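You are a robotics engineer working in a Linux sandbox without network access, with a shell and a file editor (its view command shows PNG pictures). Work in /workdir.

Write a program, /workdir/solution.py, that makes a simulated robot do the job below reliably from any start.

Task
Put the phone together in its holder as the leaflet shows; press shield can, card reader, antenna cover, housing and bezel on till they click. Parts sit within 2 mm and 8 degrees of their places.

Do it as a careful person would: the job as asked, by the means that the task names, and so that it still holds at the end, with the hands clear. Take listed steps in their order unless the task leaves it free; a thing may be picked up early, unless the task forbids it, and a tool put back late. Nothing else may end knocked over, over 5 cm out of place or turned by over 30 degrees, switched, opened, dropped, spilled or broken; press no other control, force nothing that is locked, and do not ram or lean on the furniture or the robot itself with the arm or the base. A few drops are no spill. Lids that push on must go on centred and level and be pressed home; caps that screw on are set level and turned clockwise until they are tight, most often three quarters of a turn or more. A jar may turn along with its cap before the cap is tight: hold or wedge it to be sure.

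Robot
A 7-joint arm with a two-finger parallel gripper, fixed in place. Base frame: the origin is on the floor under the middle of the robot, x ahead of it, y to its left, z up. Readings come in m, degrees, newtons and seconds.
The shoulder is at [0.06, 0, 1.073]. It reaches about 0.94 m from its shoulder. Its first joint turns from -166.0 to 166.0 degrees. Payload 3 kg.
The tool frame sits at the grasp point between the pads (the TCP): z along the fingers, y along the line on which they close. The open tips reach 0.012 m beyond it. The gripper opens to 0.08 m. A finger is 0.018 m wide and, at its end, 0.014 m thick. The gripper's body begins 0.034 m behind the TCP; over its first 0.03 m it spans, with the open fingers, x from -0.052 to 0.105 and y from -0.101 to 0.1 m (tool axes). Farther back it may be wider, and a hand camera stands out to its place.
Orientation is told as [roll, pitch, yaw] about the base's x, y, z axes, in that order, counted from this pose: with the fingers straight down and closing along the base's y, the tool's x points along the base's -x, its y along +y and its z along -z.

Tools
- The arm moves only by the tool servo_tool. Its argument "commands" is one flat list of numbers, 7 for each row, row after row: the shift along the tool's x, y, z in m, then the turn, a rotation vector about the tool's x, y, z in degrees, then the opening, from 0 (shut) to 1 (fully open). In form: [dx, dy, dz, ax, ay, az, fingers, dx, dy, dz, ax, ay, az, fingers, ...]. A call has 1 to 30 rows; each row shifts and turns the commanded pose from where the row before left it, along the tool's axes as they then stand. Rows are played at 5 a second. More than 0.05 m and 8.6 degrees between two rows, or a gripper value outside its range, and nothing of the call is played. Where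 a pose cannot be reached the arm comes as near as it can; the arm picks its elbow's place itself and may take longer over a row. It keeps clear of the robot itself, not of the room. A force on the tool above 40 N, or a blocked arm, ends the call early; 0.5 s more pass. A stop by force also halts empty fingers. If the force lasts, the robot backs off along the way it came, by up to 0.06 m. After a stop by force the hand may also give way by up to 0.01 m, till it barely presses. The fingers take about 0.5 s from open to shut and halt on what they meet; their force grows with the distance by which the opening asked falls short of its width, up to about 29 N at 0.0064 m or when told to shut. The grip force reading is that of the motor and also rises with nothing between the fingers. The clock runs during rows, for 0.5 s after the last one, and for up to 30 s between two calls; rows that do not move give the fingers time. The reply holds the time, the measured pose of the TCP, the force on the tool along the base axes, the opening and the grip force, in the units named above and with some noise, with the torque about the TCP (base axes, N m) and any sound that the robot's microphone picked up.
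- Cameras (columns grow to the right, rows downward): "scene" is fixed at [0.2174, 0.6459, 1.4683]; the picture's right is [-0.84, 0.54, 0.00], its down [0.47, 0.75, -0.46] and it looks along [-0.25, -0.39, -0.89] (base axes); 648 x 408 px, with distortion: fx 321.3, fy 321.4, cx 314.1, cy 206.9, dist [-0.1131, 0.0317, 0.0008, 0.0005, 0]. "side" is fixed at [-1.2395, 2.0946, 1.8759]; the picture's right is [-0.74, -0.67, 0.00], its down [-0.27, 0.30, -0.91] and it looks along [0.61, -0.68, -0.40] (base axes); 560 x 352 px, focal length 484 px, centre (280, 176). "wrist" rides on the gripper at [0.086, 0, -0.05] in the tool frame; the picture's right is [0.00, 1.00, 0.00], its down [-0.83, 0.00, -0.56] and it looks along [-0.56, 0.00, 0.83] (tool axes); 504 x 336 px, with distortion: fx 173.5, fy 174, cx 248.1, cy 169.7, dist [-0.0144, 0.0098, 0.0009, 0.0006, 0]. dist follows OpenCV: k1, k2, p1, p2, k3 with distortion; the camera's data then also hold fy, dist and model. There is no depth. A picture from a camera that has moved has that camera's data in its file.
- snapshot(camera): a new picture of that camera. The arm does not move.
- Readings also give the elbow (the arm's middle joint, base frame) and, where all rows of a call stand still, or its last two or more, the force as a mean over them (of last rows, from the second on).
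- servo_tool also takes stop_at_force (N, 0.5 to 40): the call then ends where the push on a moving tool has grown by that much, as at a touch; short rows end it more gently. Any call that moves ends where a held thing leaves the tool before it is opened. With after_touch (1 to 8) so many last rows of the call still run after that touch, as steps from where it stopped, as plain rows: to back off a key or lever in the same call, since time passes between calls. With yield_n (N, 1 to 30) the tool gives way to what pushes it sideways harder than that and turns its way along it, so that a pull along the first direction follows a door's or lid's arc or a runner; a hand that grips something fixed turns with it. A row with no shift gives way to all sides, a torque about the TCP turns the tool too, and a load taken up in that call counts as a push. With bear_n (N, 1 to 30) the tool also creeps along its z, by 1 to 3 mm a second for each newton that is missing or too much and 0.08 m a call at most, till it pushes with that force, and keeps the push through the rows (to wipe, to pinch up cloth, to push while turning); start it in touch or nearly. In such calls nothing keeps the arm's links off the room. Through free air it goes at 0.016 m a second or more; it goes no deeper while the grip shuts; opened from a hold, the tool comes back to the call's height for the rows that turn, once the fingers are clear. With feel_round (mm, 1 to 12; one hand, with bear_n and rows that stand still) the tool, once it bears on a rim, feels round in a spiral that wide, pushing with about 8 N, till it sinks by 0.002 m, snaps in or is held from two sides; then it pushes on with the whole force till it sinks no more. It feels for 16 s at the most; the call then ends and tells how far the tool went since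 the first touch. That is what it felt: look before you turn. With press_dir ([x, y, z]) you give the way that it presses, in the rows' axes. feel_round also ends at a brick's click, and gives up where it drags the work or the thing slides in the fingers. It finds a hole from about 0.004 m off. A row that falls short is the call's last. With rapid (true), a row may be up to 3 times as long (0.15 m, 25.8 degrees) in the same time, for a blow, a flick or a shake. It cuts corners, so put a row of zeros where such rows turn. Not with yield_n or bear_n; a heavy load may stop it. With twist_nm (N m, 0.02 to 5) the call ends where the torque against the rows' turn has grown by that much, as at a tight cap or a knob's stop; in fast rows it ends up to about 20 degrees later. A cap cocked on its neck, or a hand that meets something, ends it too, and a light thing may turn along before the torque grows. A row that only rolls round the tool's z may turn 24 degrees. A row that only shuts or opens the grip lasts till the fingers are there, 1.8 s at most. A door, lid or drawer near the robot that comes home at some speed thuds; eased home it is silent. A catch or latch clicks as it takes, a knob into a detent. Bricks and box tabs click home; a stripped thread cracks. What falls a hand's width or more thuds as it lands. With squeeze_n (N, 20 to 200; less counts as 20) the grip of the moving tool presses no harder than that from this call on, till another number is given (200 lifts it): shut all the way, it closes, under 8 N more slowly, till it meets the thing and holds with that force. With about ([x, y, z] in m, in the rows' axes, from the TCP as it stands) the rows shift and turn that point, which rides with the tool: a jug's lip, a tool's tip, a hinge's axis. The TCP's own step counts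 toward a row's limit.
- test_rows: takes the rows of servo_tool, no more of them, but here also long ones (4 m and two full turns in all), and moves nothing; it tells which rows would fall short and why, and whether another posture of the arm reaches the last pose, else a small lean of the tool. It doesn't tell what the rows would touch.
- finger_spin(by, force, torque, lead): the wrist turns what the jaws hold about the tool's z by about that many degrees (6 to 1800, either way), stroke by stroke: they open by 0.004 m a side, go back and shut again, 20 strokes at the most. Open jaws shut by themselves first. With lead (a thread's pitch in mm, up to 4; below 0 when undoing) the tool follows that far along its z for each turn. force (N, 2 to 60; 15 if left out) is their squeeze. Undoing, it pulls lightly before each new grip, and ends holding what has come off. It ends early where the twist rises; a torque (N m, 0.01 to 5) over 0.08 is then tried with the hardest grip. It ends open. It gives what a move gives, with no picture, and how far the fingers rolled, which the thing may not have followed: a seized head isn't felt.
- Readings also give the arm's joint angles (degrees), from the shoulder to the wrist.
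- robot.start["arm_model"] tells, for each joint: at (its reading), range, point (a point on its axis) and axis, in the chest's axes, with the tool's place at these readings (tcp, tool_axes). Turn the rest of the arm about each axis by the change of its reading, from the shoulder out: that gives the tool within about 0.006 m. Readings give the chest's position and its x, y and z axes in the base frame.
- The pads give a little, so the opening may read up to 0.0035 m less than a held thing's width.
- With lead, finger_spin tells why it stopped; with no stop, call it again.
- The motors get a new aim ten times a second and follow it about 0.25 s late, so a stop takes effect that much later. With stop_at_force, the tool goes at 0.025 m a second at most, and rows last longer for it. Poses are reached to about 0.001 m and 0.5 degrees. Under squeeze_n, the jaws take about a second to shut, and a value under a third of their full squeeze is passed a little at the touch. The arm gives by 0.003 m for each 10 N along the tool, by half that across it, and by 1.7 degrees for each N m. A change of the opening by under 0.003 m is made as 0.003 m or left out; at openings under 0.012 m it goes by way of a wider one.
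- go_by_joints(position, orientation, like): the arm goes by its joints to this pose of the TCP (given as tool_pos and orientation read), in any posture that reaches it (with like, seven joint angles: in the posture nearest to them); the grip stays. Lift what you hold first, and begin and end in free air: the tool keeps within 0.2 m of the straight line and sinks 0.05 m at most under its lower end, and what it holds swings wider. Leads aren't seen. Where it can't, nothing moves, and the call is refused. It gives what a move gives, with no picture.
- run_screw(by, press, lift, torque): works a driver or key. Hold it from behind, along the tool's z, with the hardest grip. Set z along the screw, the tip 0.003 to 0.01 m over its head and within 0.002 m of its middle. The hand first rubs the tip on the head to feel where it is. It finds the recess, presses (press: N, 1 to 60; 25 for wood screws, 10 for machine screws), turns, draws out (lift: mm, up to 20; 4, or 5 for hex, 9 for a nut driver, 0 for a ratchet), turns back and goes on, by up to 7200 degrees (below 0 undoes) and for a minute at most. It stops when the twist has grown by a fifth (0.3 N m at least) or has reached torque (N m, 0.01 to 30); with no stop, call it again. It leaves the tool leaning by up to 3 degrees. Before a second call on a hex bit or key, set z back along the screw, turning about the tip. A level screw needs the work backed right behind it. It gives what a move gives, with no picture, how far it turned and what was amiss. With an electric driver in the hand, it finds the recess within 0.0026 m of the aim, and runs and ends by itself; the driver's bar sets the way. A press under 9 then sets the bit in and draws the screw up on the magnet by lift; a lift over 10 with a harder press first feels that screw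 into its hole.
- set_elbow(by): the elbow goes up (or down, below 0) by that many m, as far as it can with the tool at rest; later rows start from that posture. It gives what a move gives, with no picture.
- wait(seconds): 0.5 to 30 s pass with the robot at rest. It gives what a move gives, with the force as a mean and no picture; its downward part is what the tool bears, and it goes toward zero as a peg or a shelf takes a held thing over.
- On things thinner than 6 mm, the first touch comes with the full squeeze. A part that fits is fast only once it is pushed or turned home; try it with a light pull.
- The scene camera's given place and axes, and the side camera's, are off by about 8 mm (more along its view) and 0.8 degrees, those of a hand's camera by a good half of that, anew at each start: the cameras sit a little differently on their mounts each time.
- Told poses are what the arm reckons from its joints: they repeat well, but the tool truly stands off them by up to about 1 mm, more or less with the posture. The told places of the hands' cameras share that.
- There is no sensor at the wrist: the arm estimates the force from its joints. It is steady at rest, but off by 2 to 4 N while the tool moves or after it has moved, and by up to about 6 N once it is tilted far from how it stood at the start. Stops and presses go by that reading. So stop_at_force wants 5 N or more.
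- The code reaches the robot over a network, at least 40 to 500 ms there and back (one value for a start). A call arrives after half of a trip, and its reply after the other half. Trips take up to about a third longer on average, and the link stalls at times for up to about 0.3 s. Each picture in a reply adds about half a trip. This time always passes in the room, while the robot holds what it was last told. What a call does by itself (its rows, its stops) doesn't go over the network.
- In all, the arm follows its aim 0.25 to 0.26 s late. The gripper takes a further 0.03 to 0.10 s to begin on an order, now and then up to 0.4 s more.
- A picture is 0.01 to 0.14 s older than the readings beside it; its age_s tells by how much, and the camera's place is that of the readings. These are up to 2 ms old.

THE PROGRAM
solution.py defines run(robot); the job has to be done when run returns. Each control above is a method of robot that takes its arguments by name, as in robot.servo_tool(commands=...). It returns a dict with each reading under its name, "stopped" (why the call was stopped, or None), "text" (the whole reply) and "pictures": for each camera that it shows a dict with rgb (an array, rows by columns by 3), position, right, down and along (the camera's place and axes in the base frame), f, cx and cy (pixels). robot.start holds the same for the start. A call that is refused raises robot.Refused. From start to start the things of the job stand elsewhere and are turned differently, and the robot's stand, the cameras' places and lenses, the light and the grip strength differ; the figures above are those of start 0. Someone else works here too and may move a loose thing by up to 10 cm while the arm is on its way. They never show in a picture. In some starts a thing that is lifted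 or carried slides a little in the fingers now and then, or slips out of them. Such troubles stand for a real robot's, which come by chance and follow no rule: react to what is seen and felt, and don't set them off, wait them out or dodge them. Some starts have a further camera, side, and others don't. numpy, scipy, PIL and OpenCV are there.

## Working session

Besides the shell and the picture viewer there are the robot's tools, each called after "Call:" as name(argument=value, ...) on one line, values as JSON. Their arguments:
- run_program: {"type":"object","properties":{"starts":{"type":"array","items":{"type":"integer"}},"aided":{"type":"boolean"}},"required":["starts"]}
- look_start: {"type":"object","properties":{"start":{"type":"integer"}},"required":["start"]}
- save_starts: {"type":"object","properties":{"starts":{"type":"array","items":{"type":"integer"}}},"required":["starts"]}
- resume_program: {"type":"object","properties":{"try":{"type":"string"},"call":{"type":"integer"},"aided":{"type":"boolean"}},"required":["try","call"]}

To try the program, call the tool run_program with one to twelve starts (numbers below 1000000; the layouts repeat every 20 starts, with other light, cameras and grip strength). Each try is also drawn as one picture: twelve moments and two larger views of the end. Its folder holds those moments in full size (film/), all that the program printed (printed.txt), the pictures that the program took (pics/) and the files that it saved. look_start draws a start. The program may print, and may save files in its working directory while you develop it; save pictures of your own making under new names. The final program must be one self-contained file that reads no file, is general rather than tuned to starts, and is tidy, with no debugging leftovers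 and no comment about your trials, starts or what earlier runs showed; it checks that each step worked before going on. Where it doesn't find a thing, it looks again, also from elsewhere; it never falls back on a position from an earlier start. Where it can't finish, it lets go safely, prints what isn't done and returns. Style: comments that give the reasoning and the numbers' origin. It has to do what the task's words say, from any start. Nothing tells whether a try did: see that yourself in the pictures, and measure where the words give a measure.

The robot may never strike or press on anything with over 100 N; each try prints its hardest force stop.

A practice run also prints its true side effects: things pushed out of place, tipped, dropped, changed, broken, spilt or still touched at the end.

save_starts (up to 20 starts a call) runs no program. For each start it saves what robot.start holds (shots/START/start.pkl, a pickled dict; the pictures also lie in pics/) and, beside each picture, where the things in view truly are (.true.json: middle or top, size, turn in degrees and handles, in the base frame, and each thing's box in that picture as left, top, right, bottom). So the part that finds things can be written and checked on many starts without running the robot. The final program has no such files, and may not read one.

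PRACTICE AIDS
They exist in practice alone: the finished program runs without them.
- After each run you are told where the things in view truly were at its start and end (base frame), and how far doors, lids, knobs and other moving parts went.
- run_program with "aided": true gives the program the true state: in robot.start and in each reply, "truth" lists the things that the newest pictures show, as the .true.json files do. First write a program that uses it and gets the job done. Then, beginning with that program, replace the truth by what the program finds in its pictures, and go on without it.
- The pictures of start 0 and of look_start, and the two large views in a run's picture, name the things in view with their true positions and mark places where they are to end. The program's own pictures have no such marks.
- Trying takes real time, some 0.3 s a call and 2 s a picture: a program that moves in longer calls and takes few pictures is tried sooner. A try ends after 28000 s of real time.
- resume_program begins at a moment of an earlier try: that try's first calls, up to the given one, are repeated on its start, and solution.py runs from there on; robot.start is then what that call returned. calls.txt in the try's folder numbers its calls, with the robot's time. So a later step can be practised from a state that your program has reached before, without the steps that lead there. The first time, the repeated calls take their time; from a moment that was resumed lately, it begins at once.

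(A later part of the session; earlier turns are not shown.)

```bash
cd /workdir; wc -l src/*.py; cat src/a_head.py; cat src/b_vision.py
```

```text
  167 src/a_head.py
  125 src/b_survey.py
  210 src/b_vision.py
  117 src/c_arm.py
  214 src/core.py
  203 src/d_plan.py
   73 src/dev.py
   11 src/e1.py
   25 src/e2.py
  418 src/e_job.py
 1563 total
"""Assemble the phone in its holder, step by step as the leaflet shows.

The hand camera is calibrated on the phone frame's gold dots, the loose parts are
found by their outlines and markings, and each is gripped, lowered by touch into
its place, checked and, where the task says so, pressed till it clicks.

Units are mm, degrees and newtons. A pose is (x, y, z of the underside, yaw).
"""
import itertools
from contextlib import suppress
from dataclasses import dataclass

import cv2
import numpy as np
from scipy.optimize import least_squares
from scipy.spatial.transform import Rotation

UP = np.array([0.0, 0.0, 1.0])
DOWN = np.diag([-1.0, 1.0, -1.0])  # the tool's axes at roll = pitch = yaw = 0

# ---------------------------------------------------------------- the things
# Sizes were measured in rectified pictures of the hand camera, heights by touch.
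# They are given in the phone frame's axes: origin in its middle, y to the cameras.
MAT, MAT_THICKNESS = (460, 240), 7
PLATE, PLATE_TOP = (96, 176), 18  # the holder's base plate, centred on the mat
STOPS, STOPS_TOP = ((77, 72), (32, 146)), 25  # the blocks round the frame, as two crossed boxes
DECK = 27.0  # the floor of the frame's pockets, above the mat
RIBS = 2.6  # the pockets' walls, above the deck
PHONE = (60, 130)
GOLD_DOTS = np.array([[x, y, DECK] for x in (-25.6, 25.6) for y in (19, -37)])

# Typical colours in the hand camera; only their differences within a part count.
SILVER, WHITE, GREY, BLACK = (125, 124, 120), (185, 182, 176), (85, 85, 85), (42, 42, 44)
GOLD, ORANGE, RED = (140, 115, 55), (160, 84, 42), (138, 49, 46)
GREEN, BLUE, NAVY = (40, 93, 63), (44, 75, 125), (31, 32, 42)


@dataclass(frozen=True)
class Patch:
    """A level rectangle with rounded corners, or a disc, seen on top of a thing."""
    x: float
    y: float
    width: float
    length: float
    z: float
    colour: tuple = GREY
    radius: float = 0.6


def disc(x, diameter, z, colour, y=0):
    return Patch(x, y, diameter, diameter, z, colour, diameter / 2)


@dataclass(frozen=True)
class Part:
    name: str
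    patches: tuple  # the outline first, then the markings from below upward
    period: int  # it looks the same after a turn by this much
    seat: tuple  # its middle in the frame and its underside above the deck; None while overturned
    axis: int  # the fingers close along its x (0) or y (1): there they have room at the seat
    tip: float  # fingertips above its underside: just clear of the ribs round its seat
    shifts: tuple = (0,)  # where the fingers may sit along its other axis, best first
    clicks: bool = False

    @property
    def size(self):
        return np.array([self.patches[0].width, self.patches[0].length])

    @property
    def radius(self):
        return np.hypot(*self.size) / 2

    @property
    def height(self):
        return max(patch.z for patch in self.patches)

    @property
    def overturned(self):
        """How it looks upside down and on its long side: plain, since only its top is marked.

        To turn it, the fingers close along x and hold it 3 mm from one end of y, which
        should be about 18 long: enough to hang below the fingertips, and no more.
        """
        body, (short, long) = self.patches[0], sorted(self.size)
        flat = (short, long) if long < 20 else (long, short)
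        return tuple(Part(self.name, (Patch(0, 0, *face, body.colour),), 180, None, 0, 0, (face[1] / 2 - 3,))
                     for face in ((*flat, self.height), (long, body.z, short)))


PARTS = (
    Part("small camera", (Patch(0, 0, 11, 11, 5.9, GOLD), disc(0, 8, 8, BLACK)),
         90, (-1.2, 52.5, 0), 1, 2.6, (0, 2.5, -2.5)),
    Part("main camera", (Patch(0, 0, 14, 14, 5.8, SILVER), disc(0, 10.4, 8, BLACK)),
         90, (-16.5, 52.5, 0), 1, 2.6, (0, -2.5)),
    Part("earpiece", (Patch(0, 0, 16, 10, 6, WHITE), Patch(0, 0, 11.6, 5.6, 6, GREY)),
         180, (15.6, 52.5, 0), 1, 2.6, (0, 3)),
    Part("charging port", (Patch(0, 0, 12, 18, 5, BLUE), Patch(0, -5, 9, 8, 5, SILVER),
                           Patch(0, 5.2, 7.2, 3.2, 5, GOLD)),
         360, (4.6, -48.5, 0), 1, 2.3, (0, 3, -3)),
    Part("loudspeaker", (Patch(0, 0, 20, 18, 5.5, BLACK), Patch(0, 0, 15.3, 12.3, 5.5, SILVER)),
         180, (-14, -48.5, 0), 1, 2.5, (0, -3)),
    Part("haptic motor", (Patch(0, 0, 9, 18, 5.5, ORANGE), Patch(0, 0, 5.2, 12, 5.5, SILVER)),
         180, (17.7, -48.5, 0), 1, 2.5, (3.5,)),
    Part("antenna cover", (Patch(0, 0, 48, 18, 4, GREY),
                           *(Patch(half * x, half * y, width, length, 4, GOLD, 0) for half in (1, -1)
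                             for x, y, width, length in ((10.8, -4.2, 18.4, 1.3), (10.9, 4.2, 14, 1.3),
                                                         (2.3, -2.1, 1.3, 3), (17.4, 2.1, 1.3, 3)))),
         180, (0, -48.5, 5.5), 1, 0.8, (0, 5, -5), True),
    Part("main board", (Patch(0, 0, 50, 22, 3.6, GREEN), Patch(-10, 0, 23.4, 15.6, 6.2, SILVER, 1.5),
                        Patch(-13, 0, 11.8, 11.8, 6.2, BLACK), Patch(-2.6, 0, 5.8, 8.8, 6.2, BLACK)),
         360, (0, 31.5, 0), 0, 1.3, (0, -3)),
    Part("shield can", (Patch(0, 0, 27, 19, 4.4, SILVER),
                        *(disc(x, 1.4, 4.4, GREY, y) for x in (-9, -3, 3, 9) for y in (-5, 5))),
         180, (-10, 31.5, 3.8), 0, 1.1, (0, -3), True),
    Part("card reader", (Patch(0, 0, 16, 17, 4.2, RED), Patch(0, 0, 11.4, 12.4, 4.2, SILVER)),
         180, (14.5, 31.5, 3.8), 1, 1.1, (0, 2.5), True),
    Part("pouch battery", (Patch(0, 0, 48, 52, 7.5, BLACK), Patch(0, 21.2, 44.2, 6, 7.5, GOLD),
                           Patch(0, -15.5, 27, 7.8, 7.5, WHITE)),
         360, (0, -9, 0), 0, 2.8, (0, 6, -6)),
    Part("back housing", (Patch(0, 0, 60, 130, 14, ORANGE, 10), Patch(-8.5, 52.5, 29.5, 14.3, 14, NAVY)),
         360, (0, 0, -2.3), 0, 3.0, (0, 10, -10), True),
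    Part("camera bezel", (Patch(0, 0, 35, 20, 5.6, BLACK, 4),
                          disc(-7.3, 13, 5.6, SILVER), disc(-7.3, 10.8, 5.6, NAVY),
                          disc(7.7, 9.6, 5.6, SILVER), disc(7.7, 7.6, 5.6, NAVY)),
         360, (-8.5, 52.5, 10.3), 1, 1.4, (0, 5, -5), True),
)

# The mat, the plate and the frame's two big pockets (painted 1 mm inside their ribs).
HOLDER = (Patch(0, 0, *MAT, 0, radius=15), Patch(0, 0, *PLATE, PLATE_TOP, radius=6),
          Patch(0, 31.5, 48, 20, DECK), Patch(0, -9, 46, 50, DECK))

# The leaflet is 420 wide and leans back; its orange drawings of the phone are given as
# (x, distance up the sheet, half width, half length, slant) from the middle of its foot.
LEAFLET_HALF_WIDTH, LEAFLET_LEAN = 210, 29
LEAFLET_DRAWINGS = ((-27, 49, 17, 31, -25), (125, 44, 15, 29, 0), (151, 133, 13, 25, -22),
                    (-150, 25, 30, 12, 0))


# ---------------------------------------------------------------- geometry
def spin(degrees):
    """The turn about the vertical."""
    c, s = np.cos(np.radians(degrees)), np.sin(np.radians(degrees))
    return np.array([[c, -s, 0], [s, c, 0], [0, 0, 1.0]])


def wrap(degrees, period=360):
    return (degrees + period / 2) % period - period / 2


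def placed(points, poses):
    """A thing's own points in the base frame; with many poses, one set for each."""
    points, poses = np.asarray(points, float), np.asarray(poses, float)
    poses = poses.reshape(poses.shape[:-1] + (1,) * (points.ndim - 1) + (4,))
    c, s = np.cos(np.radians(poses[..., 3])), np.sin(np.radians(poses[..., 3]))
    x, y, z = np.moveaxis(points, -1, 0)
    return np.stack([c * x - s * y, s * x + c * y, z + 0 * c], -1) + poses[..., :3]


def local(points, pose):
    """Points of the base frame in a thing's own axes."""
    return (points - pose[:3]) @ spin(pose[3])


def lattice(*ranges):
    return np.stack(np.meshgrid(*ranges, indexing="ij"), -1).reshape(-1, len(ranges))


# ---------------------------------------------------------------- pictures
class View:
    """A picture together with the place and axes of its camera."""

    def __init__(self, picture):
        self.picture = picture
        self.rgb = picture["rgb"].astype(np.float32)
        smooth = cv2.GaussianBlur(self.rgb, (0, 0), 0.6)
        self.du, self.dv = cv2.Scharr(smooth, -1, 1, 0) / 32, cv2.Scharr(smooth, -1, 0, 1) / 32
        self.position = np.array(picture["position"]) * 1000
        self.axes = np.array([picture["right"], picture["down"], picture["along"]], float)
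        self.last_row = len(self.rgb) - 2

    def project(self, points):
        """Pixels (column, row), by OpenCV's lens model."""
        lens = self.picture
        x, y, depth = np.moveaxis((points - self.position) @ self.axes.T, -1, 0)
        # Far outside the picture the model folds back, so such rays are held at its rim.
        x, y = (np.clip(a / np.maximum(depth, 1e-3), -1.7, 1.7) for a in (x, y))
        k1, k2, p1, p2, k3 = lens.get("dist", np.zeros(5))
        r2 = x * x + y * y
        gain = 1 + r2 * (k1 + r2 * (k2 + r2 * k3))
        u = x * gain + 2 * p1 * x * y + p2 * (r2 + 2 * x * x)
        v = y * gain + 2 * p2 * x * y + p1 * (r2 + 2 * y * y)
        return np.stack([u * lens["f"] + lens["cx"], v * lens.get("fy", lens["f"]) + lens["cy"]], -1)

    def shows(self, points):
        u, v = np.moveaxis(self.project(points), -1, 0)
        return (u > 1) & (u < self.rgb.shape[1] - 2) & (v > 1) & (v < self.last_row)

    def sample(self, image, points):
        """An image of this view's size, read where the points appear."""
        pixels = self.project(points).astype(np.float32)
        values = cv2.remap(image, pixels.reshape(len(pixels), -1, 2), None, cv2.INTER_CUBIC,
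                           borderMode=cv2.BORDER_REPLICATE)
        return values.reshape(pixels.shape[:-1] + image.shape[2:])

    def sharpness(self, points):
        """Pixels per mm of a level surface at these points (root of the area's scale)."""
        rays = points - self.position
        depth = np.maximum(rays @ self.axes[2], 1)
        return self.picture["f"] * np.sqrt(np.abs(rays[..., 2]) / depth ** 3)


class HandView(View):
    """A picture of the hand camera, placed from the tool's readings.

    The camera's own told place is offset against the told TCP, and it is the TCP
    that has to get there. The mount is 3 shifts and 3 turns off the nominal one.
    """
    PLACE = np.array([86.0, 0, -50])
    AXES = np.array([[0, 1, 0], [-0.829, 0, -0.5592], [-0.5592, 0, 0.829]])
    FINGER_EDGE = np.array([11.0, 0, 14])  # tool axes: 2 mm outside the tips' near edge

    def __init__(self, picture, tcp, tool_axes, mount):
        super().__init__(picture)
        self.tcp, self.tool_axes = tcp, tool_axes
        self.remount(mount)

    def remount(self, mount):
        self.position = self.tcp + self.tool_axes @ (self.PLACE + mount[:3])
        self.axes = Rotation.from_rotvec(mount[3:6], degrees=True).as_matrix() @ self.AXES @ self.tool_axes.T
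        self.last_row = self.project(self.tcp + self.tool_axes @ self.FINGER_EDGE)[1]
        return self

    def gold_dot(self, point, reach):
        """The pixel of the gold dot (2.5 across) within reach of this point, or None."""
        u, v = self.project(point).astype(int)
        scale = self.sharpness(point)
        half = int(reach * scale) + 2
        if min(u, v) < half or u + half >= self.rgb.shape[1] or v > self.last_row - 3:
            return None
        red, green, blue = np.moveaxis(self.rgb[v - half:v + half + 1, u - half:u + half + 1], -1, 0)
        yellow = (red + green) / 2 - blue
        yellow -= np.median(yellow)
        smooth = cv2.GaussianBlur(yellow, (0, 0), 1)
        if smooth.max() < 8:  # twice what grain gives on the grey frame
            return None
        rows, columns = np.indices(yellow.shape)
        row, column = np.unravel_index(smooth.argmax(), smooth.shape)
        weight = np.clip(yellow - smooth.max() / 4, 0, None)
        weight *= np.hypot(rows - row, columns - column) < 2 * scale + 2
        return np.array([u + (weight * columns).sum() / weight.sum(), v + (weight * rows).sum() / weight.sum()]) - half


def outline(patches, piece=3.0):
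    """The patches' edges as short pieces of four points each, and their directions."""
    along = (np.arange(4) + 0.5) / 4
    points, directions = [], []
    for patch in patches:
        if patch.radius * 2 == patch.width:
            count = 8 if patch.width > piece else 3
            angle = 2 * np.pi / count * (np.arange(count)[:, None] + along)
            way = np.stack([np.cos(angle), np.sin(angle), 0 * angle], -1)
            points.append(way * patch.radius + (patch.x, patch.y, patch.z))
            directions.append(np.cross(UP, way))
            continue
        for side in range(4):
            span, across = (patch.width, patch.length)[::-1 if side % 2 else 1]
            span -= 2 * patch.radius
            if span < 2:
                continue
            count = max(1, round(span / piece))
            run = ((np.arange(count)[:, None, None] + along[:, None]) / count - 0.5) * span
            way, inward = spin(90 * side).T[:2]
            points.append(run * way - inward * across / 2 + (patch.x, patch.y, patch.z))
            directions.append(np.broadcast_to(way, points[-1].shape))
    return np.concatenate(points), np.concatenate(directions)


def edge_score(view, edges, poses):
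    """How well the picture's edges follow these, for each of some nearby poses.

    The colour step across each piece counts with either sign, as glare can turn it
    round, and by its logarithm, so that one hard shadow cannot outvote faint edges.
    """
    points, directions = edges
    middle = poses.mean(0)
    way = view.project(placed(points + directions / 10, middle)) - view.project(placed(points, middle))
    way /= np.linalg.norm(way, axis=-1, keepdims=True) + 1e-9
    spots = placed(points, poses)
    step = view.sample(view.du, spots) * way[..., 1:] - view.sample(view.dv, spots) * way[..., :1]
    return np.log1p(np.linalg.norm(step.mean(-2), axis=-1) / 4).mean(-1)


def climb(score, pose, reach, step, rounds=4):
    """The best pose within reach: tried all over in steps, then in ever finer ones."""
    pose, reach, step = (np.array(a, float) for a in (pose, reach, step))
    for _ in range(rounds):
        tries = pose + lattice(*(np.arange(-n, n + 1) * s for n, s in zip(np.round(reach / step), step)))
        scores = np.concatenate([score(some) for some in np.array_split(tries, len(tries) // 400 + 1)])
        pose, reach, step = tries[scores.argmax()], step * (reach > 0), step / 2
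    return pose, scores.max()


def fit_edges(views, edges, pose, reach, turn):
    """The pose near this one at which the edges fit best, and their score."""
    pixel = 1 / max(view.sharpness(pose[:3]) for view in views)  # an edge's peak is about this wide
    radius = np.abs(edges[0][..., :2]).max()
    return climb(lambda poses: np.mean([edge_score(view, edges, poses) for view in views], 0), pose,
                 (reach, reach, 0, turn), (pixel, pixel, 1, min(3, np.degrees(pixel / radius))))


def find_mat(views):
    """The mat's rough pose, from where the pictures show its blue; None if they don't."""
    cell = 12.0
    xs = np.arange(-1100, 1101, cell)
    ring = lattice(*[np.arange(-25, 26) * cell] * 2, [0])
    masks = []
    for view in views:
        red, green, blue = np.moveaxis(view.rgb, -1, 0)
        # The mat has (B - R) / (B + R) near 0.45; the room's dark blue is much dimmer.
        masks.append(np.float32((blue - red > 0.22 * (blue + red)) & (green > red) & (blue > 50)))
    best, pose = 0, None
    for z in np.arange(600, 961, 15.0):  # from a low table to a high bench
        points = lattice(xs, xs, [z]).reshape(len(xs), len(xs), 3)
        votes = sum((view.sample(mask, points) - 0.3) * view.shows(points) for view, mask in zip(views, masks))
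        for yaw in range(0, 180, 6):
            own = np.abs(ring @ spin(yaw))[:, :2] * 2
            on_mat, near, on_plate = ((own < size).all(1) for size in (MAT, np.add(MAT, 80), PLATE))
            kernel = 2.0 * on_mat - near - 2.0 * on_plate
            fit = cv2.filter2D(votes.astype(np.float32), -1, kernel.reshape(51, 51) / on_mat.sum())
            if fit.max() > best:
                best, pose = fit.max(), np.r_[points.reshape(-1, 3)[fit.argmax()], yaw]
    return pose, best


def find_leaflet(views, mat):
    """The pose of the leaflet's foot beyond the mat, and how well its drawings show."""
    rim = np.array([[x, y, 0] for x in (-1, 0, 1) for y in (-1, -0.5, 0, 0.5, 1) if max(abs(x), abs(y)) == 1])
    inside, outside = (np.concatenate([(rim * (w + grow, h + grow, 0)) @ spin(slant).T + (x, y, 0)
                                       for x, y, w, h, slant in LEAFLET_DRAWINGS]) for grow in (-5, 6))
    tilt = Rotation.from_euler("x", 90 - LEAFLET_LEAN, degrees=True)
    inside, outside = tilt.apply(inside), tilt.apply(outside)
    masks = [np.float32(view.rgb[..., 0] > 1.6 * view.rgb[..., 2] + 10) for view in views]

    def in_base(poses):
        return np.c_[placed(poses[:, :3], mat), poses[:, 3] + mat[3]]

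    def score(poses):
        return np.mean([view.sample(mask, placed(inside, in_base(poses)))
                        - view.sample(mask, placed(outside, in_base(poses)))
                        for view, mask in zip(views, masks)], (0, 2))

    pose, fit = climb(score, (0, 220, -MAT_THICKNESS, 0), (250, 110, 0, 25), (8, 8, 1, 3), 3)
    return in_base(pose[None])[0], fit


def calibrate(views, mount, frame):
    """Mount and frame pose that explain the gold dots in all views; and the fit's quality.

    Views from several headings tell the two apart. The frame's height is taken as given.
    """
    def dots(x):
        return placed(GOLD_DOTS, (x[6], x[7], frame[2], x[8]))

    def misses(x):
        return np.concatenate([view.remount(x).project(dots(x)[i]) - pixel for view, i, pixel in seen])

    x = np.r_[mount, frame[[0, 1, 3]]]
    for reach in (12, 4):
        seen = [(view, i, view.remount(x).gold_dot(dot, reach)) for view in views for i, dot in enumerate(dots(x))]
        seen = [sighting for sighting in seen if sighting[2] is not None]
        if len(seen) < 12:
            return mount, frame, 0
        x = least_squares(misses, x, loss="soft_l1", f_scale=0.3).x
    good = (np.hypot(*misses(x).reshape(-1, 2).T) < 1).sum()
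    return x[:6], np.array([x[6], x[7], frame[2], x[8]]), good
```

```bash
cd /workdir; cat src/b_survey.py src/c_arm.py src/d_plan.py
```

```text
def swatches(patches):
    """Points spread over the patches and the mat round them; their colours and weights."""
    body = patches[0]
    patches = (Patch(0, 0, body.width + 5, body.length + 5, body.z, BLUE),) + patches
    step = max(0.6, body.length / 40)
    points = lattice(*(np.arange(-n, n + 1) * step for n in (patches[0].width // (2 * step),
                                                             patches[0].length // (2 * step))))
    owner = np.full(len(points), -1)
    for i, patch in enumerate(patches):
        beyond = np.abs(points - (patch.x, patch.y)) - (patch.width / 2, patch.length / 2) + patch.radius
        distance = np.hypot(*np.maximum(beyond, 0).T) + np.minimum(beyond.max(1), 0) - patch.radius
        owner[distance < 0.5] = -1  # blurred with the neighbour
        owner[distance < -0.4] = i
    points, owner = points[owner >= 0], owner[owner >= 0]
    weights = np.where(owner == 0, 0.5, 1) / np.bincount(owner)[owner]
    return (np.c_[points, [patches[i].z for i in owner]], np.array([patches[i].colour for i in owner], float),
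            weights / weights.sum())


def colour_score(view, swatch, pose):
    """Correlation of seen and known colours: blind to shade (a factor) and glare (an offset)."""
    points, known, weights = swatch
    seen = view.sample(view.rgb, placed(points[None], pose))[0]
    seen, known = ((c - (weights @ c).mean()) * np.sqrt(weights)[:, None] for c in (seen, known))
    return (seen * known).sum() / (np.linalg.norm(seen) * np.linalg.norm(known) + 1e-9)


def overlap(part, pose, other, other_pose):
    """Whether the middle of either part lies within the other, seen from above."""
    return ((np.abs(local(other_pose[:3], pose)[:2]) < part.size / 2 + 3).all()
            or (np.abs(local(pose[:3], other_pose)[:2]) < other.size / 2 + 3).all())


class Survey:
    """A stretch of the bench, seen in some views, in which to search for parts."""

    def __init__(self, views, bench, middle, half_size, margin, markings=0):
        self.views, self.bench, self.maps = views, bench, {}
        self.markings = markings  # the edge score that a part's markings must reach
        # A part's middle is sought within the half size; its edges may lie in the margin beyond.
        xs, ys = (np.arange(-half, half + 1.0) for half in np.round(np.add(half_size, margin)))
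        points = lattice(xs, ys, [0]).reshape(len(xs), len(ys), 3)
        self.inside = (np.abs(points[..., :2]) <= half_size).all(-1)
        self.points = placed(points, (*middle[:2], 0, bench.frame[3]))

    def visible(self, view, points):
        """Which of these points the view shows past the holder."""
        clear = view.shows(points)
        eye, points = local(view.position, self.bench.frame), local(points, self.bench.frame)
        for size, top in ((PLATE, PLATE_TOP), (PHONE, DECK)):
            for z in (points[..., 2:], top):
                passing = points + (eye - points) * (z - points[..., 2:]) / (eye[2] - points[..., 2:])
                clear &= (np.abs(passing[..., :2]) * 2 > size).any(-1) | (points[..., 2] > top)
        return clear

    def edge_map(self, z):
        """The edges at this height: strength times (cos, sin) of twice their angle."""
        if z not in self.maps:
            points = self.points + UP * z
            total, weights = 0, 1e-3
            for view in self.views:
                above = view.sample(view.rgb, points)
                dx, dy = cv2.Scharr(above, -1, 0, 1) / 32, cv2.Scharr(above, -1, 1, 0) / 32
                power = (dx * dx + dy * dy).sum(-1) + 1e-6
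                edges = np.stack([(dx * dx - dy * dy).sum(-1), 2 * (dx * dy).sum(-1)], -1)
                weight = view.sharpness(points) ** 4 * self.visible(view, points)
                total = total + edges * (weight * np.log1p(np.sqrt(power) / 4) / power)[..., None]
                weights = weights + weight
            self.maps[z] = (total / weights[..., None]).astype(np.float32)
        return self.maps[z]

    def peaks(self, part, floor, allowed, cell):
        """The four allowed poses on this floor where the part's edges match best, on a grid of cells."""
        points, directions = (a.reshape(-1, 3) for a in outline(part.patches))
        edges = self.edge_map(2 * round((floor + np.median(points[:, 2])) / 2))
        edges = cv2.blur(edges, (2 * cell - 1,) * 2)[::cell, ::cell]
        best, yaws = np.zeros((2, *edges.shape[:2]), np.float32)
        radius = int(part.radius / cell) + 2
        edges = np.pad(edges, ((radius,) * 2, (radius,) * 2, (0, 0)))
        # The step moves the far corner by 1.4 cells.
        for yaw in np.linspace(0, part.period, int(part.period * radius / 80), endpoint=False):
            angle = 2 * (np.arctan2(directions[:, 1], directions[:, 0]) + np.radians(yaw + 90))
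            cells = np.round(points @ spin(yaw).T / cell).astype(int) + radius
            kernel = np.zeros((2 * radius + 1, 2 * radius + 1, 2), np.float32)
            np.add.at(kernel, (cells[:, 0], cells[:, 1]), np.c_[np.cos(angle), np.sin(angle)] / len(points))
            match = cv2.matchTemplate(edges, kernel, cv2.TM_CCORR) * allowed[::cell, ::cell]
            yaws[match > best] = yaw
            best = np.maximum(best, match)
        for _ in range(4):
            i, j = np.unravel_index(best.argmax(), best.shape)
            if best[i, j] > 0:
                yield np.r_[self.points[i * cell, j * cell, :2], floor, self.bench.frame[3] + yaws[i, j]]
            cv2.circle(best, (int(j), int(i)), 6 // cell, 0, -1)

    def judge(self, part, pose, reach):
        """The part's best pose near this one, and its likeness there: edge score times colour score."""
        edges, swatch = outline(part.patches), swatches(part.patches)
        share = [self.visible(view, placed(edges[0], pose)).mean() ** 4 * view.sharpness(pose[:3]) for view in self.views]
        views = [self.views[i] for i in np.argsort(share)[::-1][:3] if share[i] > 0.6 * max(share)]
        if not views:
            return pose, 0
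        # Edges alone hardly tell a part from itself turned round, so the colours have a say.
        turns = range(0, part.period, 90 if np.ptp(part.size) < 5 else 180)
        fits = [fit_edges(views, edges, pose + (0, 0, 0, turn), reach, np.degrees(reach / part.radius)) for turn in turns]
        pose, likeness = max(((pose, sharp * np.mean([colour_score(view, swatch, pose) for view in views]))
                              for pose, sharp in fits), key=lambda fit: fit[1])
        dbg('marks', part, part.seat and edge_score(views[0], outline(part.patches[1:]), pose[None])[0])
        if part.seat and edge_score(views[0], outline(part.patches[1:]), pose[None]) < self.markings:
            return pose, 0
        return pose, likeness

    def sightings(self, parts, anywhere=False):
        """Where these parts may lie, on the mat or anywhere: (likeness, part, pose), the best first."""
        bench, step = self.bench, MAT_THICKNESS / 2
        levels = np.round((bench.ground(self.points) - bench.mat[2]) / step)
        sightings = []
        for level, part in itertools.product(np.unique(levels) if anywhere else [0], parts):
            allowed = cv2.dilate(np.float32(levels == level), np.ones((5, 5))) * self.inside
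            cell = 1 if part.radius < 25 else 2
            for peak in self.peaks(part, bench.mat[2] + level * step, allowed, cell):
                pose, likeness = self.judge(part, peak, 1.2 * cell)
                sightings.append((likeness, part, pose))
        return sorted((sighting for sighting in sightings if not bench.taken(*sighting[1:])), key=lambda sighting: -sighting[0])


# ---------------------------------------------------------------- the arm
TIPS = 12.1  # the fingertips lie this far beyond the TCP


class Trouble(Exception):
    """A step went otherwise than planned: time to look again."""


def attitude(heading, lean=0):
    """The tool's axes: the camera faces the heading, and a lean raises the camera's side."""
    return spin(heading) @ DOWN @ Rotation.from_euler("y", lean, degrees=True).as_matrix()


class Arm:
    """Moves are reckoned from the measured pose, so each makes up for the last one's lag."""

    def __init__(self, robot):
        self.robot, start = robot, robot.start
        self.shoulder = 1000 * (start["chest position"] + start["arm_model"]["point"][1] @ np.array(start["chest axes"]))
        self.opening, self.snapped = 80, False
        self.read(start)

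    def read(self, reply):
        self.tcp = np.array(reply["tool_pos"]) * 1000
        self.axes = Rotation.from_euler("xyz", reply["orientation"], degrees=True).as_matrix() @ DOWN
        self.heading = self.unwound(self.tcp, np.degrees(np.arctan2(-self.axes[0, 1], self.axes[1, 1])))
        self.lean = np.degrees(np.arcsin(self.axes[2, 0]))
        self.width = reply["grip_width"] * 1000
        self.push = reply["wrist_force"][2]
        self.snapped |= "snap" in reply["text"].partition("heard:")[2].partition("\n")[0]

    def bearing(self, point):
        x, y = point[:2] - self.shoulder[:2]
        return np.degrees(np.arctan2(y, x))

    def unwound(self, tcp, heading):
        """The heading, counted the way that the last joint can turn (-119 to 209 off the bearing)."""
        middle = self.bearing(tcp) + 45
        return middle + wrap(heading - middle)

    def turnable(self, tcp, heading):
        """The nearest heading within that joint's range; at its ends the elbow helps out."""
        return np.clip(self.unwound(tcp, heading), self.bearing(tcp) - 118, self.bearing(tcp) + 200)

    def reaches(self, tcp, heading, lean=0):
        """The wrist lies 207 behind the TCP and 88 nearer; upper arm and forearm span 719."""
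        along, out = attitude(heading, lean)[:, 2], tcp - self.shoulder
        across = out - along * (out @ along)
        wrist = out - 207 * along - 88 * across / np.linalg.norm(across)
        return np.linalg.norm(wrist) < 708 and abs(wrap(self.turnable(tcp, heading) - heading)) < 0.01

    def play(self, rows, **options):
        """Plays rows of shift (mm) and turn; True where the touch that was asked for came."""
        for first in range(0, len(rows), 30):
            commands = [float(value) for row in rows[first:first + 30]
                        for value in (*np.divide(row[:3], 1000), *row[3:], np.clip(self.opening / 80, 0, 1))]
            try:
                reply = self.robot.servo_tool(commands=commands, **options)
            except self.robot.Refused as refusal:
                raise Trouble(refusal) from refusal
            self.read(reply)
            if "as much as was asked" in (reply["stopped"] or ""):
                return True
            if reply["stopped"] or "out of reach" in reply["text"]:
                raise Trouble(reply["stopped"] or "the arm fell short")
        return False

    def move(self, tcp, heading=None, lean=0, step=40):
        """Straight to this place; without a heading the tool does not turn."""
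        turn = np.zeros(2) if heading is None else np.array([self.unwound(tcp, heading) - self.heading, lean - self.lean])
        count = int(max(np.linalg.norm(tcp - self.tcp) / step, np.abs(turn).sum() / 7.5)) + 1
        rows, axes = [], self.axes
        for share in np.arange(1, count + 1) / count:
            aim = axes if heading is None else attitude(*((self.heading, self.lean) + share * turn))
            rows.append([*(tcp - self.tcp) @ axes / count, *Rotation.from_matrix(axes.T @ aim).as_rotvec(degrees=True)])
            axes = aim
        self.play(rows + [[0] * 6])

    def rise(self, by, step=4):
        self.move(self.tcp + UP * by, step=step)

    def touch(self, expected, beyond=3, force=5):
        """Down till the tool touches, slowly near the TCP height expected; by how much it is higher."""
        fast = max(0, int((self.tcp[2] - expected - 4) / 2))
        slow = max(1, int((self.tcp[2] - expected + beyond - 2 * fast) / 0.5))
        self.play([[*-step * self.axes[2], 0, 0, 0] for step in [2] * fast + [0.5] * slow], stop_at_force=force)
        return self.tcp[2] - expected

    def grip(self, opening):
        """20 N is the least squeeze there is, and plenty for parts of a few grams."""
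        self.opening = opening
        self.play([[0] * 6] * 3, squeeze_n=20)

    def rub(self):
        """From a touch, drag what lies under the fingers round in a spiral of up to 2.5 mm."""
        angles = np.radians(np.arange(0, 721, 30))
        spiral = np.c_[np.cos(angles), np.sin(angles), np.zeros((len(angles), 4))] * angles[:, None] / 5
        self.play([[0, 0, 1, 0, 0, 0], *np.diff(spiral, axis=0)])
        self.move(self.tcp + UP * 6 - self.axes @ spiral[-1, :3])

    def press(self):
        """From a touch, press ever harder till something snaps or the arm's own 40 N stop is met.

        Arm and work give about 0.5 mm per newton, and a snap can trip that stop too.
        """
        sunk = 0
        with suppress(Trouble):
            while not self.snapped and sunk < 24:
                sunk += 1.5
                self.play([[*-0.5 * self.axes[2], 0, 0, 0]] * 3 + [[0] * 6])
        dbg('press', sunk, self.push, self.snapped)
        self.rise(sunk + 4)

    def view(self, mount):
        return HandView(self.robot.snapshot(camera="wrist")["pictures"]["wrist"], self.tcp, self.axes, mount)


# ---------------------------------------------------------------- planning
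def rim(x0, x1, y0, y1, z, step):
    """Points round a rectangle that lies across the tool."""
    points = lattice(np.linspace(x0, x1, int((x1 - x0) / step) + 2), np.linspace(y0, y1, int((y1 - y0) / step) + 2), [z])
    return points[np.isin(points[:, 0], (x0, x1)) | np.isin(points[:, 1], (y0, y1))]


# One finger, from its pad outward: 18 wide, 14 thick at the tip and 16 at 18 mm above it.
FINGER = np.concatenate([rim(-9, 9, 0, 14 + up / 9, TIPS - up, 3) for up in (0, 4, 8, 13, 17, 30, 44)])
BODY = np.concatenate([rim(-52, 45, -101, 101, -34, 10), rim(45, 105, -35, 35, -34, 10)])
TURNS = np.array(sorted(range(-180, 180, 30), key=abs))  # all round, the least first
HOOK_LEAN = 36  # the steepest lean: the gripper's body is then 12 mm above the mat


@dataclass(frozen=True)
class Grip:
    part: Part
    turn: float  # the heading, counted from the part's yaw: 0 and 180 close along its y
    shift: float  # of the fingers from the part's middle, along the heading
    lean: float
    gap: float  # between each open finger and the part

    @property
    def span(self):
        """The part's extent along the line on which the fingers close."""
        return self.part.size @ np.abs(spin(self.turn)[:2, 1])

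    @property
    def opening(self):
        return self.span + 2 * self.gap

    def tool(self, pose):
        """TCP and heading with the fingers' lowest edge level with the part's underside."""
        heading = pose[3] + self.turn
        axes = attitude(heading, self.lean)
        # Leaning fingers hold with their low corner, so that goes near the part's middle.
        pad, corner = (axes @ (x * np.sign(self.lean), 0, TIPS) for x in (-7, -9))
        return pose[:3] + spin(heading)[:, 0] * self.shift - (pad[0], pad[1], corner[2]), heading


class Bench:
    """Where everything stands, and where that leaves room for the hand."""

    def __init__(self, arm, mat):
        self.arm = arm
        self.mat = mat  # its y points away from the robot
        self.frame = mat.copy()  # the phone frame's middle and yaw, at the mat's height
        self.leaflet = np.r_[placed((0, 140, -MAT_THICKNESS), mat), mat[3]]  # as near as it can stand
        self.loose = {}  # by name: the part, the way up that it lies, and its pose
        self.fitted = []

    def set_frame(self, frame):
        self.frame = frame
        self.mat = np.r_[frame[:3], self.mat[3] + wrap(frame[3] - self.mat[3], 180)]

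    def seat(self, part):
        return np.r_[placed(np.add(part.seat, DECK * UP), self.frame), self.frame[3]]

    def leaflet_gap(self, points, half_width=LEAFLET_HALF_WIDTH):
        x, y, z = np.moveaxis(local(points, self.leaflet), -1, 0)
        lean = np.radians(LEAFLET_LEAN)
        # 10 mm are kept in hand for what the leaflet's place may be off.
        return np.maximum(z * np.sin(lean) - y * np.cos(lean), np.abs(x) - half_width) - 10

    def on_mat(self, pose):
        return pose[2] == self.mat[2]

    def taken(self, part, pose):
        """Whether a loose part is known to lie there already."""
        return any(overlap(part, pose, other, where) and abs(pose[2] - where[2]) < 3 for other, where in self.loose.values())

    def boxes(self, but=None):
        """What stands on the mat, but for the named part: pose, size and height of each."""
        return ([(self.frame, PLATE, PLATE_TOP), (self.frame, PHONE, DECK)]
                + [(self.frame, size, STOPS_TOP) for size in STOPS]
                + [(self.seat(part), part.size, part.patches[0].z) for part in self.fitted]
                + [(pose, part.size, part.height) for part, pose in self.loose.values() if part.name != but])

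    def ground(self, points):
        """The height at which a part would rest at these places."""
        return np.max([np.where((np.abs(local(points, pose)[..., :2]) * 2 < size).all(-1),
                                pose[2] + height, self.mat[2] - MAT_THICKNESS)
                       for pose, size, height in self.boxes() + [(self.mat, MAT, 0)]], 0)

    def room(self, points, part):
        """For each point, the gap to the nearest thing other than this part."""
        boxes = self.boxes(part.name)
        if points[:, 2].min() < self.mat[2] - 0.1:  # down at the table, the mat is in the way too
            boxes.append((self.mat, MAT, 0))
        gaps = [self.leaflet_gap(points)]
        for pose, size, height in boxes:
            own = local(points, pose)
            beyond = np.c_[np.abs(own[:, :2]) - np.divide(size, 2), own[:, 2] - height]
            gaps.append(np.linalg.norm(np.maximum(beyond, 0), axis=1) + np.minimum(beyond.max(1), 0))
        return np.min(gaps, 0)

    def clearance(self, tcp, heading, lean, opening, part):
        """The hand's least gap to anything at this pose; below 0 where the arm cannot get there."""
        if not self.arm.reaches(tcp, heading, lean):
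            return -99
        finger = FINGER + (0, opening / 2, 0)
        hand = tcp + np.concatenate([BODY, finger, finger * (1, -1, 1)]) @ attitude(heading, lean).T
        return min(self.room(hand, part).min(), hand[:len(BODY), 2].min() - self.mat[2])

    def open_spot(self, tcp):
        """The nearest place at this height where the upright hand can turn freely."""
        # The body's corners sweep a circle of 114 mm.
        rearward = spin(self.leaflet[3])[:, 1]
        while self.leaflet_gap(tcp + UP * 34 + rearward * 114, np.inf) < 5:
            tcp = tcp - rearward * 3
        while not self.arm.reaches(tcp, self.arm.bearing(tcp)):
            tcp = tcp - spin(self.arm.bearing(tcp))[:, 0] * 3
        return tcp

    def grip_room(self, grip, pose):
        """The hand's least gap to anything else, with the fingers open and on the part."""
        tcp, heading = grip.tool(pose)
        if not self.on_mat(pose):  # there the fingers may stand on whatever leaves them 2.5 mm to hold
            tcp = tcp + UP * (grip.part.height - 1.5)
        room = self.clearance(tcp, heading, grip.lean, grip.opening, grip.part)
        return min(room, self.clearance(tcp, heading, grip.lean, grip.span, grip.part)) if room > 1 else room

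    def rank(self, grip, pose):
        """How well the grip suits what comes next, a turn over or the seat: low is good, None not at all."""
        part = grip.part
        if not self.on_mat(pose) or wrap(grip.turn - 90 * (1 - part.axis), 180):
            return None
        if not part.seat:  # so low that it outweighs the cost of the lean
            return -10 if (grip.lean, grip.shift) == (HOOK_LEAN, *part.shifts) else None
        shift = round(spin(grip.turn)[1 - part.axis, 0]) * grip.shift
        if grip.lean or shift not in part.shifts or not self.arm.reaches(*grip.tool(self.seat(part))):
            return None
        return part.shifts.index(shift)

    def best_grip(self, part, pose, failed=()):
        """The best grip and the pose (one of the part's look-alikes) that it counts from, or None.

        Best is one that leads straight into the seat; then square-on, upright, centred and
        roomy. A grip askew turns the part as it closes, which will do for putting it aside.
        """
        options = []
        for turn, lean, gap in itertools.product(range(0, 360, 15), (0, 12, -12, -20, 24, 30, HOOK_LEAN), (4, 2)):
            askew = abs(wrap(turn, 90))
            # With the finger's middle over the part's end, half of the pad still holds.
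            end = 5 if askew else part.size[turn // 90 % 2] / 2
            for shift in {0, end / 2, -end / 2, end, -end, *part.shifts, *np.negative(part.shifts)}:
                grip = Grip(part, turn, shift, lean, gap)
                if grip.opening > 80 or grip in failed:
                    continue
                rank = self.rank(grip, pose)
                cost = (8 + 4 * abs(shift) / end if rank is None else rank) + askew / 4 + abs(lean) / 5 + 4 - gap
                for quarter in range(0, 360, part.period):
                    turning = abs(self.arm.unwound(pose, pose[3] + quarter + turn) - self.arm.heading)
                    options.append((cost + turning / 200, grip, pose + (0, 0, 0, quarter)))
        best, choice = np.inf, None
        for cost, grip, alike in sorted(options, key=lambda option: option[0]):
            if cost >= best:
                break
            room = self.grip_room(grip, alike)
            cost += 3 * max(0, 3.5 - room)
            if room > 1 and cost < best:
                best, choice = cost, (grip, alike)
        return choice

    def free_pose(self, grip):
        """Where the held part can be put down on the mat so as to be gripped well from there."""
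        part, radius = grip.part, grip.part.radius
        spots = lattice(*(np.arange(-half + radius + 10, half - radius - 9, 8) for half in np.divide(MAT, 2)), [0])
        spots = placed(spots, self.mat)
        # A finger and its gaps need 25 mm all round; with that much, nearer is better.
        merit = np.minimum(self.room(spots, part), radius + 25) - np.linalg.norm(spots - self.arm.tcp, axis=1) / 50
        merit -= [np.linalg.norm(self.open_spot(spot) - spot) for spot in spots]
        poses = [np.r_[spots[i], self.arm.heading - grip.turn + turn] for i in np.argsort(-merit)[:200:10]
                 for turn in TURNS]
        roomy = [pose for pose in poses if self.grip_room(grip, pose) > 3] or poses[:1]
        for pose in roomy[:30]:
            regrip = self.best_grip(part, pose)
            if regrip and self.rank(*regrip) is not None:
                return pose
        return roomy[0]

    def hook_path(self, grip):
        """TCPs and a heading that draw a part, hanging aslant from the fingers, over an end of the mat.

        The part is held at the fingers' forward corner, 7 mm ahead of the TCP. That corner goes
        in an arc about the part's free end, which the edge holds back 4 mm below the mat's top.
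        """
        part = grip.part
        radius, angles = max(6, part.size[1] - part.height / 2 - 1), np.radians(np.arange(30, 151, 15))
        arc = np.c_[radius * np.cos(angles) - 7, 0 * angles,
                    TIPS + np.maximum(2, radius * np.sin(angles) - 4 - 0.6 * part.height)]
        arc = np.r_[[arc[0] + (6, 0, 0)], arc]  # a run-up, as the edge may be a little off
        edges = [np.r_[placed((end * MAT[0] / 2, y, 0), self.mat), self.mat[3] + 90 - 90 * end]
                 for end in (1, -1) for y in range(-90, 61, 15)]

        def merit(edge):
            room = min(self.clearance(tcp, edge[3], 0, grip.span, part) for tcp in placed(arc, edge))
            return min(room, 10) - np.linalg.norm(edge[:3] - self.arm.tcp) / 200

        edge = max(edges, key=merit)
        return placed(arc, edge), edge[3]
```

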